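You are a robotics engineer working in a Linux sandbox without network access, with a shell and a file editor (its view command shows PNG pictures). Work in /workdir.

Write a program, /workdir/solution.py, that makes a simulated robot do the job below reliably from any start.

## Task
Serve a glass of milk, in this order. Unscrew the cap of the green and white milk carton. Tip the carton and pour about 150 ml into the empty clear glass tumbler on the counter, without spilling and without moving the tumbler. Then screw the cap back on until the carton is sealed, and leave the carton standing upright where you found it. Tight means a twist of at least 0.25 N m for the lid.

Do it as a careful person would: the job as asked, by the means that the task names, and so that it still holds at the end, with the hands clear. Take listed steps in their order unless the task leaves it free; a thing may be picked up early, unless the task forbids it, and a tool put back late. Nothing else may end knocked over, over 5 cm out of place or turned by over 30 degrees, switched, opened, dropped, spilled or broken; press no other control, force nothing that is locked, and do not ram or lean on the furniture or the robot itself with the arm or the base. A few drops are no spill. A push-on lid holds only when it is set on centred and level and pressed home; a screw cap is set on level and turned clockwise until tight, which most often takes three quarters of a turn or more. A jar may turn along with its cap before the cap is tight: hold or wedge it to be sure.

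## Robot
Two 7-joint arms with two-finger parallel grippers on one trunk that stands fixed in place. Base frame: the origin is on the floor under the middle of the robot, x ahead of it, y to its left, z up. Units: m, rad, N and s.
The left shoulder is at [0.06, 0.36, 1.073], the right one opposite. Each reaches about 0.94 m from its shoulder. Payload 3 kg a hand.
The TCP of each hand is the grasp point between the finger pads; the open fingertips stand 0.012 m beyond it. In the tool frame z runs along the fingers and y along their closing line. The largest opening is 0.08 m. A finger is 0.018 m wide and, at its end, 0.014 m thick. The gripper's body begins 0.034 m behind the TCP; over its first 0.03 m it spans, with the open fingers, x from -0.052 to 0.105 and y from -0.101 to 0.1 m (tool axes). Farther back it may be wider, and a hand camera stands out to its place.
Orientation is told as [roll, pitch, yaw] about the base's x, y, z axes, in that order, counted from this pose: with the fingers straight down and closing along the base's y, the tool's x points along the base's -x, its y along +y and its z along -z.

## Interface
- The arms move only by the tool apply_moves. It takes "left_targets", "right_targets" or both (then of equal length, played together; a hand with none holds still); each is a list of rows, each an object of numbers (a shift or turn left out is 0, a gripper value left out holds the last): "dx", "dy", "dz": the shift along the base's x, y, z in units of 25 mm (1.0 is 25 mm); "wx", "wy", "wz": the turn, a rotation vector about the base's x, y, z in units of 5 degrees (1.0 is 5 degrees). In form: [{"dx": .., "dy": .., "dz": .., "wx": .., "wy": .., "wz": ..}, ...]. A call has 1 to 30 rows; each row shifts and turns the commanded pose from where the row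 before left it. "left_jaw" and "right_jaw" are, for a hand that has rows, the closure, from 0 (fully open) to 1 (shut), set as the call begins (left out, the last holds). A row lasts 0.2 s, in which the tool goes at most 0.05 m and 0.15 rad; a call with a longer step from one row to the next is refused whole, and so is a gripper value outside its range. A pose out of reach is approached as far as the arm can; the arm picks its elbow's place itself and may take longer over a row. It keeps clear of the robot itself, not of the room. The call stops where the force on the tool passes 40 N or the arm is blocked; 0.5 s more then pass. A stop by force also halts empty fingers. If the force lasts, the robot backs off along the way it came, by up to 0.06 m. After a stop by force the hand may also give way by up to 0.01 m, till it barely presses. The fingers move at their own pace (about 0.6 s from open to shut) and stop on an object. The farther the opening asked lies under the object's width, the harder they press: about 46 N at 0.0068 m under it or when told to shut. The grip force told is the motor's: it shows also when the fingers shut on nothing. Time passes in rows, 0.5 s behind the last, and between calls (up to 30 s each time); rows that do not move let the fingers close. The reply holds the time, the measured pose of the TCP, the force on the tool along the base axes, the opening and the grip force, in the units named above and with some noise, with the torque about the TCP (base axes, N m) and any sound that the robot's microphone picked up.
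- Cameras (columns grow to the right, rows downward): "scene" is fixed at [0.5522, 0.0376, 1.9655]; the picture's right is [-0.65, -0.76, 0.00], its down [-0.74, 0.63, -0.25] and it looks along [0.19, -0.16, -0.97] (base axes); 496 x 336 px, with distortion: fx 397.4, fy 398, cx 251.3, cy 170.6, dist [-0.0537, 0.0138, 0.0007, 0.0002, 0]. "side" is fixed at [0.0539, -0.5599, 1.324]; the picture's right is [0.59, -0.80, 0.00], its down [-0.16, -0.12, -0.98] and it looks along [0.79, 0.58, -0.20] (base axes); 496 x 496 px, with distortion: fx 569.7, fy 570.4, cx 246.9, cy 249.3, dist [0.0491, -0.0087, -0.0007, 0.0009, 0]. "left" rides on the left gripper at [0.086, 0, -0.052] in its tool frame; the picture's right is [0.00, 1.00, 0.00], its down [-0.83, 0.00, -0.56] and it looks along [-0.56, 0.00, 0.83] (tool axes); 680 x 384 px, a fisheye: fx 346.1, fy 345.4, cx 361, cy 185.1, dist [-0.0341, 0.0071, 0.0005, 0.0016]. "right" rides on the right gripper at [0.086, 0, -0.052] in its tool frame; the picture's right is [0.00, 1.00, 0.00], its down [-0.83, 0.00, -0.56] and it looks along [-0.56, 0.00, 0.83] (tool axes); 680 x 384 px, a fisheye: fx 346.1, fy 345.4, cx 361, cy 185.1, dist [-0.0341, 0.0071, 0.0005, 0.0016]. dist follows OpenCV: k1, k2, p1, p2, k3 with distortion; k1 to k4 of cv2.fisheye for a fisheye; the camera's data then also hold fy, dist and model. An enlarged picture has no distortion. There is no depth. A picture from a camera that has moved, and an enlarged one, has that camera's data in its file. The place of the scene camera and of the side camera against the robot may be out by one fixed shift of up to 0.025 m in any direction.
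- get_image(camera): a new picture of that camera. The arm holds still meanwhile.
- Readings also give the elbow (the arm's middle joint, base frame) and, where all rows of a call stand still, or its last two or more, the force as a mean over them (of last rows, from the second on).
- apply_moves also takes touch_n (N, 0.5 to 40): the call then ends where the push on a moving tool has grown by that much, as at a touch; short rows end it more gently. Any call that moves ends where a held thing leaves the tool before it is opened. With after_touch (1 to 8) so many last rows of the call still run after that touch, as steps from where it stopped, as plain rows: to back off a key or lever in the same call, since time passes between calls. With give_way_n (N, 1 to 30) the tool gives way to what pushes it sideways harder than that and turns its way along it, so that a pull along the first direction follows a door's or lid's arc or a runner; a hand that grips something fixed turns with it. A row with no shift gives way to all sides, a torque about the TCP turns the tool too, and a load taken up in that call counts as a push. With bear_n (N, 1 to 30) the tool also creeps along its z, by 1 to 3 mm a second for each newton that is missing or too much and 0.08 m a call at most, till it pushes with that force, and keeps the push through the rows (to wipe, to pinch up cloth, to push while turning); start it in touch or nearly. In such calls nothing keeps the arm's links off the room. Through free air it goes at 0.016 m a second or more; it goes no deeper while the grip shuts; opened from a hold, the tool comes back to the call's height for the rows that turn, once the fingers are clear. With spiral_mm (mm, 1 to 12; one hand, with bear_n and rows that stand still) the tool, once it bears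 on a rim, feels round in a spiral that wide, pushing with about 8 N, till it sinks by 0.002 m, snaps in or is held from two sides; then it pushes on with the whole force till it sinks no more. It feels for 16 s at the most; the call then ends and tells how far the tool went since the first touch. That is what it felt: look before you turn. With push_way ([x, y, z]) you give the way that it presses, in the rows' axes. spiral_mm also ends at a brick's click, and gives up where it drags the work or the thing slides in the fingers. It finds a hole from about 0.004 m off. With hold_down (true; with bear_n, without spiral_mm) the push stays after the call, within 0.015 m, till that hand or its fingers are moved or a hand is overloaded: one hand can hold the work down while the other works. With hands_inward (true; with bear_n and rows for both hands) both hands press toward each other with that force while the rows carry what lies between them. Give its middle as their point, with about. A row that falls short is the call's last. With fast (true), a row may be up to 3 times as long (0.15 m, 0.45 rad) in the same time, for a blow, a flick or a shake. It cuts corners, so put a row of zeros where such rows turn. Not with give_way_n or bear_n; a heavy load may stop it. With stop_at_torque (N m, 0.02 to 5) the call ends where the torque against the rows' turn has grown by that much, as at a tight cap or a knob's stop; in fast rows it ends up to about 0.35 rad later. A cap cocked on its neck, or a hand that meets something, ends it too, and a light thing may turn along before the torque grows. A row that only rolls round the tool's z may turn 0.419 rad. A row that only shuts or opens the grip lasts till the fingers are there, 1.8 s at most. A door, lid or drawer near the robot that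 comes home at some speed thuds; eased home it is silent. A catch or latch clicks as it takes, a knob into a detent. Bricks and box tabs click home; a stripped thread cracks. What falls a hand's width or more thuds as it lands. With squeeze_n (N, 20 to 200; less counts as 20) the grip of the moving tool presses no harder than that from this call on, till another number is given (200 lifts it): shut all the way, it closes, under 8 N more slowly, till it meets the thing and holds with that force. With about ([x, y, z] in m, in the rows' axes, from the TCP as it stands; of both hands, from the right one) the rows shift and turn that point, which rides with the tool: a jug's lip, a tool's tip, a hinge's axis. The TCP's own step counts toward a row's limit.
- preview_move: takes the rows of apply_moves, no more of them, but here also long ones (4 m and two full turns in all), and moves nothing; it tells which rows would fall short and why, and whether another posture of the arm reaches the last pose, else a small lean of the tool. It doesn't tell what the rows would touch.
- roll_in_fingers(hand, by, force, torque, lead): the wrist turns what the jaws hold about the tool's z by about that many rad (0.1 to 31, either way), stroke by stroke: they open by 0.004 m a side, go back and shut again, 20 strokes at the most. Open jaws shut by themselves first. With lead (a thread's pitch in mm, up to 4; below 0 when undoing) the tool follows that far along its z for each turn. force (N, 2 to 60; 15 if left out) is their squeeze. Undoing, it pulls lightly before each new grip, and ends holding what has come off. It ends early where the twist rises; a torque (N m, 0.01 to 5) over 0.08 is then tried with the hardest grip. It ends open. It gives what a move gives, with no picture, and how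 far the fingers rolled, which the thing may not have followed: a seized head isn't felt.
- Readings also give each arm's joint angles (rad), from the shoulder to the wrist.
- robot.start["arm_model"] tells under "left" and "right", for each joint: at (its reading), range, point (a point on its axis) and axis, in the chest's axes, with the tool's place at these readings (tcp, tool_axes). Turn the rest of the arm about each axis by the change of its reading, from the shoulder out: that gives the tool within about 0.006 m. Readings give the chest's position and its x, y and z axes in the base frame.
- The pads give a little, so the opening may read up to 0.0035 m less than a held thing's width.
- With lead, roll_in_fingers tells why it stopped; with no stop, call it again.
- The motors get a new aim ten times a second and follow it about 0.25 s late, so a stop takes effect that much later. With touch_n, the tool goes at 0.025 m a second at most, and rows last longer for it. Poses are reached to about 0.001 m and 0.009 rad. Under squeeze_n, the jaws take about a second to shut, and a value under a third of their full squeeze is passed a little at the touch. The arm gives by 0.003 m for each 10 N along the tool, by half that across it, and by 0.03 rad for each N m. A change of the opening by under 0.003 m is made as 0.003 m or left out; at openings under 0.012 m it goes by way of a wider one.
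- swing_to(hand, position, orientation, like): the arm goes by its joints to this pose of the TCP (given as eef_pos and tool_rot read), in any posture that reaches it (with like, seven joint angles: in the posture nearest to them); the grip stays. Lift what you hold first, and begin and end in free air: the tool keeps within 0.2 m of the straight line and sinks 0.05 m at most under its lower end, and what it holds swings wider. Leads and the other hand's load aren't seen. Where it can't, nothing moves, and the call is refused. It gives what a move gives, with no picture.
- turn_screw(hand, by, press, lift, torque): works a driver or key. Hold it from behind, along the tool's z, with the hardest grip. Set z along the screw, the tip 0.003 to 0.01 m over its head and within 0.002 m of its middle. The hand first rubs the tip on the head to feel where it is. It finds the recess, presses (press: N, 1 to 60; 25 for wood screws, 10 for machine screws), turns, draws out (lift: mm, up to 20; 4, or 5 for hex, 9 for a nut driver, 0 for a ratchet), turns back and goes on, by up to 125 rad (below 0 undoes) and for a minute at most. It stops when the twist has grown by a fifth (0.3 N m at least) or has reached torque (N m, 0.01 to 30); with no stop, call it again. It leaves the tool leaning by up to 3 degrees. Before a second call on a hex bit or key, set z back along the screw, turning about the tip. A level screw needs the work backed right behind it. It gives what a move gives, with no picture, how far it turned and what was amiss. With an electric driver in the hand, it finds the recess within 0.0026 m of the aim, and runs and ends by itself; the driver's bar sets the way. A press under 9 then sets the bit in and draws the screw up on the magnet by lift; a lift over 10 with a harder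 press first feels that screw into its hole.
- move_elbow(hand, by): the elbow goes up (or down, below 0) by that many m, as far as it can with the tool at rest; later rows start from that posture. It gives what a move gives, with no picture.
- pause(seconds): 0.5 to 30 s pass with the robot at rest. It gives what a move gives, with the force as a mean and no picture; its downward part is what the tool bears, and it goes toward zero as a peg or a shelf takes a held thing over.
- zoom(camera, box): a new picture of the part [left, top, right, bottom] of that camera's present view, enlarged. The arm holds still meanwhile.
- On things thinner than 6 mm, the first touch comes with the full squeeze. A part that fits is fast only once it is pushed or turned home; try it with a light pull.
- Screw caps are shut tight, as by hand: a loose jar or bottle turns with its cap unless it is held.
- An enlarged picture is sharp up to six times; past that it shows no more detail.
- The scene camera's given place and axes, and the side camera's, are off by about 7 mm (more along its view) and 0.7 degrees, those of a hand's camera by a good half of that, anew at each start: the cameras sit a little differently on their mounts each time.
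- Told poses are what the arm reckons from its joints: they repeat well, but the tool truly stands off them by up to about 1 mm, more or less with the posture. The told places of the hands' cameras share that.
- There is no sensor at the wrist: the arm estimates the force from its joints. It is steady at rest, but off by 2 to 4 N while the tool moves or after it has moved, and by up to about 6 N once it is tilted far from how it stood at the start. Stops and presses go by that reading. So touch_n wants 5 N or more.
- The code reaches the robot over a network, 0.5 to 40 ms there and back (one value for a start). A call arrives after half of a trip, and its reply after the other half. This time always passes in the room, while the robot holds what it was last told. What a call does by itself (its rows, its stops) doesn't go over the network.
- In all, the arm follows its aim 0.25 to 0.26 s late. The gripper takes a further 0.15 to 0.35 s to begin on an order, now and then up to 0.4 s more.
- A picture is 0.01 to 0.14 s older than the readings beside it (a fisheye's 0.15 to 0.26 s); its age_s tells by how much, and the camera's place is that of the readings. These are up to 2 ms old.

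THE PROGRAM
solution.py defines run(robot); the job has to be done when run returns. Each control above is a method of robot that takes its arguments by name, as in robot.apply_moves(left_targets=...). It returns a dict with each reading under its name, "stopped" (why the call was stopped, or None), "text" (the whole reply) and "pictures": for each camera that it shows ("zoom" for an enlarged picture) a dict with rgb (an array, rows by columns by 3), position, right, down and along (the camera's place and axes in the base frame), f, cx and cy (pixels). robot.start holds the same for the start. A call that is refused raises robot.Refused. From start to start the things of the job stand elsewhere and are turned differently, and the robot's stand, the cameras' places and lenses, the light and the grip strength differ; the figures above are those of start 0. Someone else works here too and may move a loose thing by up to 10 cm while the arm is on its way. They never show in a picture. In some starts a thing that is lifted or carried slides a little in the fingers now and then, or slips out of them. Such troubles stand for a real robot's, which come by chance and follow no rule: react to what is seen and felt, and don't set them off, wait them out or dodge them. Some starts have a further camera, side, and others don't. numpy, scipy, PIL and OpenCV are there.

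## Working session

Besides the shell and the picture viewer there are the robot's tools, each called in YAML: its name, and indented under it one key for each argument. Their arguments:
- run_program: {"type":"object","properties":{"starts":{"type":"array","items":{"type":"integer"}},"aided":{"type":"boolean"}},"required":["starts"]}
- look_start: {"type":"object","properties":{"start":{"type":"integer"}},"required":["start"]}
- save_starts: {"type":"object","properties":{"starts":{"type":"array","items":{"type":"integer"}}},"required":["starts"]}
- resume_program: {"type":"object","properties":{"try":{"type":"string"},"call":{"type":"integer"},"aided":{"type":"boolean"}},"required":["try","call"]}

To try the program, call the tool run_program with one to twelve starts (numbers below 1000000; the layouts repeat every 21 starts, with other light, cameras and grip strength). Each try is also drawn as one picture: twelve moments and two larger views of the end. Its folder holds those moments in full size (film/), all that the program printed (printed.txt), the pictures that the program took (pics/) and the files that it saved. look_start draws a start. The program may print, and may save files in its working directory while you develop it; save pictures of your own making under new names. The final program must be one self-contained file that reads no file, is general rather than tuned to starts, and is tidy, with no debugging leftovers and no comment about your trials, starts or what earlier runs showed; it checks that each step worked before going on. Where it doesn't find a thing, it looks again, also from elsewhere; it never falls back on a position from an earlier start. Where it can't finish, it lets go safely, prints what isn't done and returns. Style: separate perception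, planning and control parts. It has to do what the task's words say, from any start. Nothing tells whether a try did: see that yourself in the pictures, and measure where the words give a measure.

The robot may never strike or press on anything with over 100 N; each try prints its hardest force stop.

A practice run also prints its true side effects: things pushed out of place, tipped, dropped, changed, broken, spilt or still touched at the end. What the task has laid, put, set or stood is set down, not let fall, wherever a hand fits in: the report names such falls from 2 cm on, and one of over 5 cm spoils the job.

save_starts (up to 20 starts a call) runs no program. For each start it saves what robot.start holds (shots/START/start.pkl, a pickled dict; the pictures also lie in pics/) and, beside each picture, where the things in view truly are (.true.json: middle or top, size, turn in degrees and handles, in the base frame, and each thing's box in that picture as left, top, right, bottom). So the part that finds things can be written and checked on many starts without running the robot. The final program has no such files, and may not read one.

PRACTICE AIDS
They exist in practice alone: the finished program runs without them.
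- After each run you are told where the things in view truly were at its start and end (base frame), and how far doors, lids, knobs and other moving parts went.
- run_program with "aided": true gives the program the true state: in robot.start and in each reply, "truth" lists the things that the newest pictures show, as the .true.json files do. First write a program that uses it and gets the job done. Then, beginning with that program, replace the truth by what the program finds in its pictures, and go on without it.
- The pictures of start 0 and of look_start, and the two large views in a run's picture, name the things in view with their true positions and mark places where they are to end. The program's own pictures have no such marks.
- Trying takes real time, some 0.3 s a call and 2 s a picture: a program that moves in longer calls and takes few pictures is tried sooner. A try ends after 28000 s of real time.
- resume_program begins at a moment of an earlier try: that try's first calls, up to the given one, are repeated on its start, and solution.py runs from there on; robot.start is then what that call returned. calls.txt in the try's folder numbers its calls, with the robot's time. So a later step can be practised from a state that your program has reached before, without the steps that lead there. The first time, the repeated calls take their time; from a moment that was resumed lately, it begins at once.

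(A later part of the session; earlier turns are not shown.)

```bash
cd /workdir; cat src/a_head.py src/b_see.py
```

```text
"""Serve a glass of milk with two arms.

One hand (the holder) takes the carton by its sides and keeps it to the end.  The other
(the helper) unscrews the cap, sets it on the counter, watches the level in the glass
through its camera while the holder pours, and screws the cap on again.

A pose is [x, y, z, yaw, pitch, spin]: from fingers straight down, the tool is pitched
forward, then turned about the vertical, and spun about its own z.
"""
import contextlib
import itertools
import time
import warnings
from dataclasses import dataclass, replace

import cv2
import numpy as np
from scipy import ndimage, optimize
from scipy.spatial.transform import Rotation

# The things of the job (m, ml, N m).
COUNTER_Z = 0.900
WORKTOP = (0.56, -0.50), (1.04, 0.50)   # corners of the region within reach that is searched
EDGE_BAND = 0.007           # width of the bright band along the counter's front
FREE_DEPTH = 0.165          # strip along the counter's front that no handle or knob reaches
APPLIANCE_DEPTH = 0.215     # from the counter's front to the appliances on it
APPLIANCE_TOP = 1.20
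CARTON_SIDE = 0.068
CARTON_ROUNDING = 0.003
CARTON_HEIGHT = 0.2215
SHOULDER_HEIGHT = 0.219
NECK_HEIGHT = 0.233
NECK_RADIUS = 0.0107
FLANGE_DROP = 0.011         # from the neck's top down to the rim of the white flange
FLANGE_RADIUS = 0.0155
CAP_TOP = 0.236
CAP_SKIRT = 0.008           # from the neck's top down to the rim of the shut cap
CAP_HEIGHT = 0.011
CAP_RADIUS = 0.013
THREAD_PITCH_MM = 3.0
GLASS_HEIGHT = 0.092
GLASS_RADIUS = 0.040
GLASS_FLOOR = 0.010
RIM_HEIGHT = 0.091
RIM_RADIUS = 0.0387
WANTED_ML = 150.0
SEALED_TORQUE = 0.25

# The robot.
HANDS = ("left", "right")
SIDE = {"left": 1.0, "right": -1.0}
OTHER = {"left": "right", "right": "left"}
JAW_SPAN = 0.080
EYE_IN_TOOL = np.array([0.086, 0.0, -0.052])
EYE_LEAN = np.radians(34.1)
FINGERS_DOWN = np.diag([-1.0, 1.0, -1.0])
UP = np.array([0.0, 0.0, 1.0])


class Trouble(Exception):
    """A step that could not be done."""


class Slipped(Trouble):
    """A held thing has left the fingers of a hand, or sits too badly in them to go on."""

    def __init__(self, hand):
        super().__init__(f"what the {hand} hand held has slipped")
        self.hand = hand


# ----------------------------------------------------------------------------- geometry

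def unit(v):
    return v / np.linalg.norm(v, axis=-1, keepdims=True)


def heading(angle):
    angle = np.asarray(angle, float)
    return np.stack([np.cos(angle), np.sin(angle), np.zeros_like(angle)], -1)


def wrapped(angle, period=2 * np.pi):
    return (angle + period / 2) % period - period / 2


def turn(vector):
    return Rotation.from_rotvec(vector).as_matrix()


def turn_between(start, end):
    return Rotation.from_matrix(end @ np.swapaxes(start, -1, -2)).as_rotvec()


def nearest_rotation(matrix):
    u, _, vt = np.linalg.svd(matrix)
    return u @ vt


def pose_axes(pose):
    pose = np.asarray(pose, float)
    angles = pose[..., 3:].reshape(-1, 3) * [1, -1, -1]
    return (Rotation.from_euler("ZYZ", angles).as_matrix() @ FINGERS_DOWN).reshape(pose.shape[:-1] + (3, 3))


def in_base(pose, points):
    """Base-frame places of tool-frame points, for any number of poses."""
    pose = np.asarray(pose, float)
    return pose[..., None, :3] + np.atleast_2d(points) @ np.swapaxes(pose_axes(pose), -1, -2)


def shifted(pose, by):
    return np.asarray(pose, float) + np.concatenate([by, np.zeros(3)])


def circle(centre, radius, count=48):
    return np.asarray(centre, float) + radius * heading(np.arange(count) * 2 * np.pi / count)


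def between(waypoints, steps):
    """Poses along the legs of a path (or of a batch of paths), without its first pose."""
    waypoints = np.asarray(waypoints, float)
    share = np.arange(1, steps + 1)[:, None] / steps
    legs = waypoints[..., :-1, None, :] + share * np.diff(waypoints, axis=-2)[..., None, :]
    return legs.reshape(waypoints.shape[:-2] + (-1, 6))


# ----------------------------------------------------------------------------- perception

class View:
    """One picture with its camera; mount is the camera's shift and turn from its told place."""

    def __init__(self, picture, mount=np.zeros(6)):
        self.picture, self.mount = picture, mount
        self.rgb = np.asarray(picture["rgb"], np.float32)
        self.log = np.log(self.rgb + 12)
        self.grey = self.log.mean(2)
        axes = nearest_rotation(np.column_stack([picture["right"], picture["down"], picture["along"]]))
        self.position = np.asarray(picture["position"], float) + axes @ mount[:3]
        self.axes = axes @ turn(mount[3:])
        self.focal = np.array([picture["f"], picture.get("fy", picture["f"])])
        self.centre = np.array([picture["cx"], picture["cy"]])
        self.dist = np.asarray(picture.get("dist", np.zeros(5)), float)
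        self.fisheye = picture.get("model") == "fisheye"

    def project(self, points):
        x, y, z = np.moveaxis((points - self.position) @ self.axes, -1, 0)
        k = self.dist
        if self.fisheye:
            off = np.hypot(x, y) + 1e-12
            angle = np.arctan2(off, z)
            scale = angle * np.polyval([*k[3::-1], 1], angle ** 2) / off
            flat = x * scale, y * scale
        else:
            x, y = x / np.maximum(z, 1e-6), y / np.maximum(z, 1e-6)
            r2 = np.minimum(x * x + y * y, 2.0)
            scale = np.polyval([k[4], k[1], k[0], 1], r2)
            flat = (x * scale + 2 * k[2] * x * y + k[3] * (r2 + 2 * x * x),
                    y * scale + 2 * k[3] * x * y + k[2] * (r2 + 2 * y * y))
        return np.stack(flat, -1) * self.focal + self.centre

    def shows(self, pixels):
        inside = np.all((pixels > 2) & (pixels < np.array(self.grey.shape[::-1]) - 3), -1)
        return inside & (np.linalg.norm((pixels - self.centre) / self.focal, axis=-1) < 0.97)

    def sample(self, image, points):
        """Values of one of this view's images at a table of points, and where they are in sight."""
        pixels = self.project(points).astype(np.float32)
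        return cv2.remap(image, pixels, None, cv2.INTER_LINEAR), self.shows(pixels)


def level_grid(low, high, z, step):
    """Points of a level plane: rows go along x and columns along y."""
    x, y = np.meshgrid(np.arange(low[0], high[0], step), np.arange(low[1], high[1], step), indexing="ij")
    return np.stack([x, y, np.full_like(x, z)], -1)


def blur(image, sigma):
    return cv2.GaussianBlur(image, (0, 0), sigma)


def summit(scores):
    """Row and column of the highest score, to a fraction of a step; None if it is on the border."""
    row, column = np.unravel_index(np.argmax(scores), scores.shape)
    if not (0 < row < scores.shape[0] - 1 and 0 < column < scores.shape[1] - 1):
        return None
    lines = scores[row - 1:row + 2, column], scores[row, column - 1:column + 2]
    return np.array([row, column]) + [(a - c) / (2 * (a - 2 * b + c) - 1e-12) for a, b, c in lines]


def counter_pattern(view, grid):
    flat, seen = view.sample(view.grey, grid)
    return blur(flat, 0.7) - blur(flat, 6), seen


def pattern_matches(views, reach):
    """Rows (view, view, place in the one, place in the other) of spots of the counter's pattern."""
    step, half = 0.0015, 14
    grid = level_grid(*WORKTOP, COUNTER_Z, step)
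    patterns, seen = zip(*(counter_pattern(view, grid) for view in views))
    wide = half + int(reach / step)
    matches = []
    for row, column in itertools.product(*(range(wide, size - wide, 2 * half) for size in grid.shape[:2])):
        patch, window = (np.s_[row - k:row + k + 1, column - k:column + k + 1] for k in (half, wide))
        for a, b in itertools.combinations([k for k in range(len(views)) if seen[k][window].all()], 2):
            scores = cv2.matchTemplate(patterns[b][window], patterns[a][patch], cv2.TM_CCOEFF_NORMED)
            best = summit(scores)
            if best is not None and scores.max() > 0.75:
                place = grid[row, column]
                matches.append((a, b, place, place + step * np.append(best - wide + half, 0)))
    return matches


def calibrate(pictures):
    """Mounts of the hand cameras that make their pictures of the counter agree.

    pictures lists (hand, picture).  Returns the mounts, the corrected views and the spots that agree.
    """
    count = len(pictures)
    spread = np.concatenate([np.tile([0.003] * 3 + [0.006] * 3, 2), np.tile([0.0005] * 3 + [0.001] * 3, count)])
    owner = np.kron(np.hstack([np.eye(2)[[HANDS.index(hand) for hand, _ in pictures]], np.eye(count)]), np.eye(6))
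    owner = owner.reshape(count, 6, -1)
    errors = np.zeros(len(spread))
    corrected = lambda: [View(picture, part @ errors) for (_, picture), part in zip(pictures, owner)]

    def sensitivity(view, place):
        ray = place - view.position
        onto_counter = (np.eye(3) - np.outer(ray / ray[2], UP))[:2]
        return onto_counter @ np.hstack([view.axes, np.cross(view.axes.T, ray).T])

    for reach, scales in ((0.020, (0.008, 0.004, 0.002, 0.001, 0.001)), (0.006, (0.001, 0.0007, 0.0005, 0.0005))):
        views = corrected()
        matches = pattern_matches(views, reach)
        if len(matches) < 50:
            raise Trouble("the counter is not seen")
        slope = np.array([sensitivity(views[a], p) @ owner[a] - sensitivity(views[b], q) @ owner[b] for a, b, p, q in matches])
        wanted = np.array([(q - p)[:2] for _, _, p, q in matches]) + slope @ errors
        for scale in scales:
            miss = np.linalg.norm(slope @ errors - wanted, axis=1)
            weight = np.repeat(1 / (scale ** 2 * (1 + (miss / scale) ** 2) ** 2), 2) / 4
            rows = slope.reshape(-1, len(errors))
            errors = np.linalg.solve(rows.T * weight @ rows + np.diag(spread ** -2), rows.T * weight @ wanted.ravel())
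    spots = np.array([match[2] for match, off in zip(matches, miss) if off < 0.001])
    return dict(zip(HANDS, errors[:12].reshape(2, 6))), corrected(), spots


def edge_offsets(view, pixels, reach, thin):
    """For each stretch of an outline: its normal, how far along it an edge lies (px), and how clear that is."""
    along = unit(np.gradient(pixels, axis=1))
    normal = np.stack([-along[..., 1], along[..., 0]], -1)
    offsets = np.arange(-int(2 * reach) - 6, int(2 * reach) + 7) / 2
    places = (pixels[:, :, None] + offsets[:, None] * normal[:, :, None]).astype(np.float32)
    colours = cv2.remap(view.rgb, places.reshape(-1, len(offsets), 2), None, cv2.INTER_LINEAR, None, cv2.BORDER_REPLICATE)
    profile = colours.reshape(places.shape[:3] + (3,)).mean(1)
    change = np.linalg.norm(ndimage.gaussian_filter1d(profile, 2.0, axis=1, order=1 + thin), axis=2)
    change *= (5 + 10 * thin) / (np.linalg.norm(ndimage.gaussian_filter1d(profile, 4.0, axis=1), axis=2) + 40)
    best = np.argmax((change * np.exp(-0.5 * (offsets / reach) ** 2))[:, 5:-5], 1) + 5
    rows = np.arange(len(best))
    for _ in range(2):
        best += np.argmax([change[rows, best + k] for k in (-1, 0, 1)], 0) - 1
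    a, b, c = (change[rows, best + k] for k in (-1, 0, 1))
    peak = (b >= a) & (b >= c)
    return normal, offsets[best] + peak * (a - c) / (4 * (a - 2 * b + c) - 1e-9), peak * b / (b + 0.1)


def fit_outline(views, outline, guess, spread, reaches, thin=False):
    """Parameters that lay an outline onto the edges (or thin lines) in the views, and how well they do.

    outline(parameters, view) gives stretches of points and which of them face the camera.
    spread is the uncertainty of the guess and reaches are the distances (m) searched in turn.
    """
    guess, spread = np.array(guess, float), np.array(spread, float)
    change = np.zeros(len(guess))
    for reach in reaches:
        slopes, offsets, clear, scales = [], [], [], []
        for view in views:
            points, facing = outline(guess + change * spread, view)
            pixels = view.project(points)
            keep = facing & view.shows(pixels).all(1)
            if not keep.any():
                continue
            scale = max(reach * view.focal[0] / np.linalg.norm(points[keep].mean((0, 1)) - view.position), 1.5)
            normal, offset, clearness = edge_offsets(view, pixels[keep], scale, thin)
            moved = [view.project(outline(guess + (change + 0.01 * e) * spread, view)[0][keep]) for e in np.eye(len(guess))]
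            slopes.append(np.sum((moved - pixels[keep]) * normal, -1).mean(-1).T / 0.01)
            offsets.append(offset)
            clear.append(clearness)
            scales.append(np.full(len(offset), scale))
        if not slopes:
            return guess, 0.0
        slope, offset, clearness, scale = map(np.concatenate, (slopes, offsets, clear, scales))
        wanted = offset + slope @ change
        for tolerance in (scale, scale / 2, scale / 2, scale / 3, scale / 3):
            weight = clearness / (tolerance ** 2 * (1 + ((slope @ change - wanted) / tolerance) ** 2) ** 2)
            change = np.linalg.solve(slope.T * weight @ slope + np.eye(len(guess)), slope.T * weight @ wanted)
    return guess + change * spread, np.mean(clearness * (np.abs(slope @ change - wanted) < scale / 2))


def stretches(start, end, count):
    share = (np.arange(count)[:, None] + np.linspace(0.1, 0.9, 6)) / count
    return start + share[..., None] * (end - start)


def arcs(centre, radius, count):
    return circle(centre, radius, 6 * count).reshape(count, 6, 3)


def carton_outline(parameters, view):
    """Edges of a carton that stands at x, y and yaw."""
    x, y, yaw = parameters
    half, rounding, top = CARTON_SIDE / 2, CARTON_ROUNDING, CARTON_HEIGHT
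    foot, parts, facing = np.array([x, y, COUNTER_Z]), [], []
    normals = heading(yaw + np.pi / 2 * np.arange(4))
    lit = normals @ (view.position - foot) > half
    above = view.position[2] > COUNTER_Z + top + 0.05
    for k, (normal, across) in enumerate(zip(normals, np.roll(normals, -1, 0))):
        corner = foot + (half - rounding) * (normal + across)
        aside = unit(np.cross(UP, corner - view.position))
        corner = corner + rounding * aside * np.sign(aside @ (normal + across))
        side = stretches(foot + half * normal - 0.027 * across, foot + half * normal + 0.027 * across, 3)
        parts += [stretches(corner + 0.01 * UP, corner + 0.2 * UP, 8), side + top * UP, side]
        facing += [lit[k] != lit[(k + 1) % 4]] * 8 + [above and not lit[k]] * 3 + [lit[k]] * 3
    return np.concatenate(parts), np.array(facing)


def greenness(view):
    return np.clip((view.log[..., 1] - np.maximum(view.log[..., 0], view.log[..., 2]) - 0.08) / 0.15, 0, 1)


def find_carton(views):
    """x, y and yaw of the standing carton, from its green square top and then its edges; None if unseen."""
    step = 0.003
    grid = level_grid(*WORKTOP, COUNTER_Z + CARTON_HEIGHT, step)
    green, seen = map(np.array, zip(*(view.sample(greenness(view), grid) for view in views)))
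    share = ((green * seen).sum(0) / np.maximum(seen.sum(0), len(views) / 4)).astype(np.float32) ** 2
    local = level_grid((-20 * step,) * 2, (20.5 * step,) * 2, 0, step)
    yaws, scores = np.radians(np.arange(-45, 45, 5)), []
    for yaw in yaws:
        out = np.abs(local @ heading([yaw, yaw + np.pi / 2]).T).max(-1) - CARTON_SIDE / 2
        inside, around = out < 0, (out > 0) & (out < 0.012)
        scores.append(cv2.filter2D(share, -1, inside / inside.sum() - around / around.sum()))
    k, row, column = np.unravel_index(np.argmax(scores), np.shape(scores))
    away = unit(grid[row, column, :2] - np.mean([view.position[:2] for view in views], 0))
    fits = [fit_outline(views, carton_outline, [*(grid[row, column, :2] + depth * away), yaws[k]], (0.015, 0.015, 0.15),
                        (0.008, 0.008, 0.005, 0.003, 0.002)) for depth in (0, 0.012, 0.024, 0.036, 0.048)]
    place, quality = max(fits, key=lambda fit: fit[1])
    return place, quality


def carton_corners(foot, yaw):
    ring = foot + CARTON_SIDE / np.sqrt(2) * heading(yaw + np.pi / 4 + np.pi / 2 * np.arange(4))
    return np.vstack([ring, ring + CARTON_HEIGHT * UP])


def carton_seen_at(view, foot, yaw):
    """Whether a near view shows the carton standing at that place."""
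    place, quality = fit_outline([view], carton_outline, [*foot[:2], yaw], (0.005, 0.005, 0.05), (0.006, 0.004, 0.002, 0.0012))
    return quality > 0.3 and np.linalg.norm(place[:2] - foot[:2]) < 0.007


def carton_unmoved(before, now, foot):
    """Whether two pictures of a fixed camera show the green top of the carton at the same place."""
    top = foot + CARTON_HEIGHT * UP
    scale, middle = before.focal[0] / np.linalg.norm(top - before.position), tuple(before.project(top))
    size, reach = int(0.13 * scale), 4
    patch = cv2.getRectSubPix(greenness(before), (size, size), middle)
    window = cv2.getRectSubPix(greenness(now), (size + 2 * reach, size + 2 * reach), middle)
    scores = cv2.matchTemplate(window, patch, cv2.TM_CCOEFF_NORMED)
    best = summit(scores)
    return best is not None and scores.max() > 0.75 and np.linalg.norm(best - reach) < 0.003 * scale


def find_edge(views, spots):
    """x of the counter's front: where the bright band ends that lies just ahead of its pattern."""
    front = np.percentile(spots[:, 0], 5)
    grid = level_grid((front - 0.06, -0.3), (front + 0.04, 0.3), COUNTER_Z, 0.002)
    flat, seen = map(np.hstack, zip(*(view.sample(view.grey, grid) for view in views)))
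    slope = np.gradient(flat, axis=0)[:, seen.all(0)]
    return grid[np.argmin(np.median(slope, 1)), 0, 0] - EDGE_BAND


def open_view(view, hidden):
    """1 where the picture is not covered by the body that has these corners."""
    mask = np.ones(view.grey.shape, np.float32)
    if hidden is not None:
        cv2.fillConvexPoly(mask, cv2.convexHull(view.project(hidden).astype(np.int32)), 0)
    return mask


def rim_scores(views, grid, hidden):
    """For each point of a grid at the height of the glass's rim: how well thin lines ring it."""
    step = grid[1, 0, 0] - grid[0, 0, 0]
    half = int(RIM_RADIUS / step) + 3
    x, y = np.mgrid[-half:half + 1, -half:half + 1] * step
    ring = np.exp(-0.5 * ((np.hypot(x, y) - RIM_RADIUS) / 0.0012) ** 2)
    ring, double = ring / ring.sum(), 2 * np.arctan2(y, x)
    lines, cover = 0, 0
    for view in views:
        flat, seen = view.sample(view.grey, grid)
        seen = seen * view.sample(open_view(view, hidden), grid)[0]
        xx, xy, yy = (ndimage.gaussian_filter(flat, 0.0014 / step, order=order) for order in ((2, 0), (1, 1), (0, 2)))
        line = np.array([xx - yy, 2 * xy]) * np.sign(xx + yy)
        lines, cover = lines + seen * line / np.sqrt(np.sum(line ** 2, 0) + 0.03 ** 2), cover + seen
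    around = lambda image, weights: cv2.filter2D(image, -1, weights, borderType=cv2.BORDER_CONSTANT)
    return ((around(lines[0], ring * np.cos(double)) + around(lines[1], ring * np.sin(double)))
            / np.sqrt(len(views) * (around(cover, ring) + 0.1 * len(views))))


def rim_outline(parameters, view):
    return arcs([*parameters, COUNTER_Z + RIM_HEIGHT], RIM_RADIUS, 16), np.ones(16, bool)


def find_glass(views, region=WORKTOP, hidden=None):
    """Middle of the glass's foot, and by what factor its rim outdoes the next best ring."""
    grid = level_grid(*region, COUNTER_Z + RIM_HEIGHT, 0.0015)
    scores = rim_scores(views, grid, hidden)
    best = grid.reshape(-1, 3)[scores.argmax()]
    rival = scores[np.linalg.norm(grid - best, axis=-1) > 0.025].max()
    place, _ = fit_outline(views, rim_outline, best[:2], (0.004, 0.004), (0.004, 0.003, 0.002), thin=True)
    return np.append(place, COUNTER_Z), scores.max() / max(rival, 1e-3)


def find_rim(view, glass):
    """The foot of the glass as one near view has it, from its rim; and the fit's quality."""
    def outline(foot, _):
        return arcs(foot + RIM_HEIGHT * UP, RIM_RADIUS, 16), np.ones(16, bool)
    return fit_outline([view], outline, glass, (0.002, 0.002, 0.003), (0.004, 0.003, 0.002), thin=True)


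def slid(points, slide):
    """Tool-frame points of the carton after a slide: up, forward and a turn about the closing line."""
    up, forward, angle = np.moveaxis(np.asarray(slide, float), -1, 0)[..., None]
    x, y, z = np.atleast_2d(points).T
    cos, sin = np.cos(angle), np.sin(angle)
    return np.stack(np.broadcast_arrays(x * cos + z * sin + up, y, z * cos - x * sin + forward), -1)


class GripWatch:
    """Follows how the carton slides in the fingers, by the print on the face that the holder's camera sees."""

    BLURS = (8.0, 3.0, 1.2)

    def __init__(self, view, grasp, neck):
        self.first, self.grasp, self.slide, self.marks = view, grasp, np.zeros(3), None
        share = np.random.default_rng(0).random((30000, 3))
        self.face = neck - [NECK_HEIGHT - 0.16, 0.031, CARTON_SIDE / 2] + share * [0.058, 0.062, 0]
        self.learn(view.picture)

    def learn(self, picture):
        """Takes the marks of the print from a picture that shows the carton at its present slide."""
        view, places = self.first, in_base(self.grasp, slid(self.face, self.slide))[None]
        sound = view.shows(view.project(places))[0] & (np.linalg.norm(places[0] - view.position, axis=1) > 0.026)
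        self.marks = []
        for sigma in self.BLURS:
            values = view.sample(self._ink(View(picture), sigma), places)[0][0]
            keep = np.flatnonzero(sound & (np.abs(values) > np.percentile(np.abs(values[sound]), 70)))[:int(6000 / sigma)]
            self.marks.append((self.face[keep], values[keep]))

    @staticmethod
    def _ink(view, sigma):
        paper = view.rgb.min(2)
        return blur(paper, sigma) - blur(paper, 3 * sigma)

    def _likeness(self, ink, marks, slides):
        points, values = marks
        now, seen = self.first.sample(ink, slid(points, np.atleast_2d(slides)) @ pose_axes(self.grasp).T + self.grasp[:3])
        now = now * seen
        return now @ values / np.sqrt(np.sum(now ** 2, 1) * (values @ values) + 1e-9)

    def update(self, picture):
        """Measures the slide in a new picture, and returns how well the print matches (0 to 1)."""
        inks = [self._ink(View(picture), sigma) for sigma in self.BLURS]
        scale = np.array([0.001, 0.001, 0.015])
        steps = np.array(list(itertools.product(np.arange(-12, 3, 1.5), (-2, 0, 2), np.arange(-6, 7, 1.5))))
        tried = self.slide + steps * scale
        fits = []
        for slide in (self.slide, tried[np.argmax(self._likeness(inks[0], self.marks[0], tried))]):
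            for ink, marks, sigma in zip(inks, self.marks, self.BLURS):
                simplex = slide / scale + np.vstack([np.zeros(3), np.eye(3)]) * sigma / 8
                fit = optimize.minimize(lambda p: -self._likeness(ink, marks, p * scale)[0], simplex[0], method="Nelder-Mead",
                                        options=dict(initial_simplex=simplex, xatol=0.03, fatol=1e-3))
                slide = fit.x * scale
            fits.append((slide, -fit.fun))
        self.slide, likeness = max(fits, key=lambda fit: fit[1])
        return likeness


def facing_arc(centre, radius, view, first, last, count):
    """Stretches of a level circle, between two angles (degrees) counted from the side that faces the camera."""
    line = view.position - centre
    angles = np.arctan2(line[1], line[0]) + np.radians(np.linspace(first, last, 6 * count))
    return (centre + radius * heading(angles)).reshape(count, 6, 3)


def find_spout(views, guess, capped):
    """Middle of the top of the upright carton's neck, from the white flange on the green top; and the fit's quality."""
    def outline(neck, view):
        inner = ((neck - CAP_SKIRT * UP, CAP_RADIUS, view, -65, 65, 5) if capped else (neck, NECK_RADIUS, view, 125, 235, 5))
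        points = np.concatenate([facing_arc(neck - FLANGE_DROP * UP, FLANGE_RADIUS, view, -100, 100, 10), facing_arc(*inner)])
        return points, np.ones(len(points), bool)

    shifts = level_grid((-0.015, -0.015), (0.015, 0.015), 0, 0.00075).reshape(-1, 3)
    contrast = 0
    for view, (margin, sign) in itertools.product(views, ((0.0012, 1), (-0.0012, -1))):
        ring = facing_arc(guess - FLANGE_DROP * UP, FLANGE_RADIUS + margin, view, -100, 100, 6).reshape(-1, 3)
        green, seen = view.sample(greenness(view), ring + shifts[:, None])
        contrast = contrast + sign * (green * seen).mean(1)
    return fit_outline(views, outline, guess + shifts[contrast.argmax()], (0.002, 0.002, 0.001), (0.0012, 0.001, 0.0007))


def find_cap(view, guess, reach):
    """Middle of the foot of the cap that lies on the counter within reach of guess; None if it is not seen."""
    step = 0.0007
    grid = level_grid(guess[:2] - reach - 0.03, guess[:2] + reach + 0.03, COUNTER_Z + CAP_HEIGHT / 2, step)
    green, seen = view.sample(greenness(view), grid)
    ray = guess + CAP_HEIGHT / 2 * UP - view.position
    lean, along = CAP_HEIGHT / 2 * np.hypot(*ray[:2]) / abs(ray[2]), unit(ray * [1, 1, 0])
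    local = level_grid((-40 * step,) * 2, (40.5 * step,) * 2, 0, step)
    out = np.linalg.norm(local - np.clip(local @ along, -lean, lean)[..., None] * along, axis=-1) - CAP_RADIUS
    inside, around = (out > -0.004) & (out < 0), (out > 0) & (out < 0.004)
    scores = cv2.filter2D(np.sqrt(green) * seen, -1, inside / inside.sum() - around / around.sum(), borderType=cv2.BORDER_CONSTANT)
    best = summit(scores)
    if best is not None and scores.max() > 0.4:
        return np.append(grid[0, 0, :2] + best * step, COUNTER_Z)


def milk_radius(height):
    """Inner radius of the tumbler at a height over its foot."""
    return 0.0336 + 0.049 * height


def milk_volume(level):
    low, high = milk_radius(GLASS_FLOOR), milk_radius(level)
    return 1e6 * np.pi * (level - GLASS_FLOOR) * (low * low + low * high + high * high) / 3


class LevelGauge:
    """Reads the milk in the glass from a camera that stands still, against a picture of the empty glass.

    The surface draws a line at the same height on the near and on the far wall.
    """

    STEP = 0.0005
    HEIGHTS = np.arange(0.002, 0.082, STEP)

    def __init__(self, empty, glass):
        foot = find_rim(empty, glass)[0]
        self.walls = [np.array([facing_arc(foot + h * UP, milk_radius(h), empty, middle - 55, middle + 55, 10).reshape(-1, 3)
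                                for h in self.HEIGHTS]) for middle in (0, 180)]
        self.empty, self.before = empty, self._steps(empty)

    def _steps(self, view):
        """Change of colour with height, in ten strips of either wall."""
        strips = np.array([view.sample(view.log, wall)[0] for wall in self.walls]).reshape(2, len(self.HEIGHTS), 10, 6, 3).mean(3)
        return 4 * ndimage.gaussian_filter1d(strips, 1.6, axis=1, order=1, mode="nearest")

    def read(self, picture, most):
        """The milk (ml) up to the most that is possible, and how clear its lines are (0 to 1)."""
        steps = self._steps(View({**self.empty.picture, "rgb": picture["rgb"]}, self.empty.mount))
        new = np.minimum(np.linalg.norm(steps, axis=-1), np.linalg.norm(steps - self.before, axis=-1))
        new = np.maximum(new - 0.01, 0) / (new + 0.08)
        rows, strips = np.arange(len(self.HEIGHTS))[:, None], np.arange(10)
        near, far = (np.max([ndimage.map_coordinates(wall, np.broadcast_arrays(rows + slant * (strips - 4.5), strips), order=1).mean(1)
                             for slant in np.arange(-0.8, 0.81, 0.2)], 0) for wall in new)
        score = (near + ndimage.maximum_filter1d(far, 9)) / 2
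        volumes = milk_volume(self.HEIGHTS)
        best = np.argmax(score * (volumes > 12) * (volumes < most))
        return volumes[best], score[best]
```

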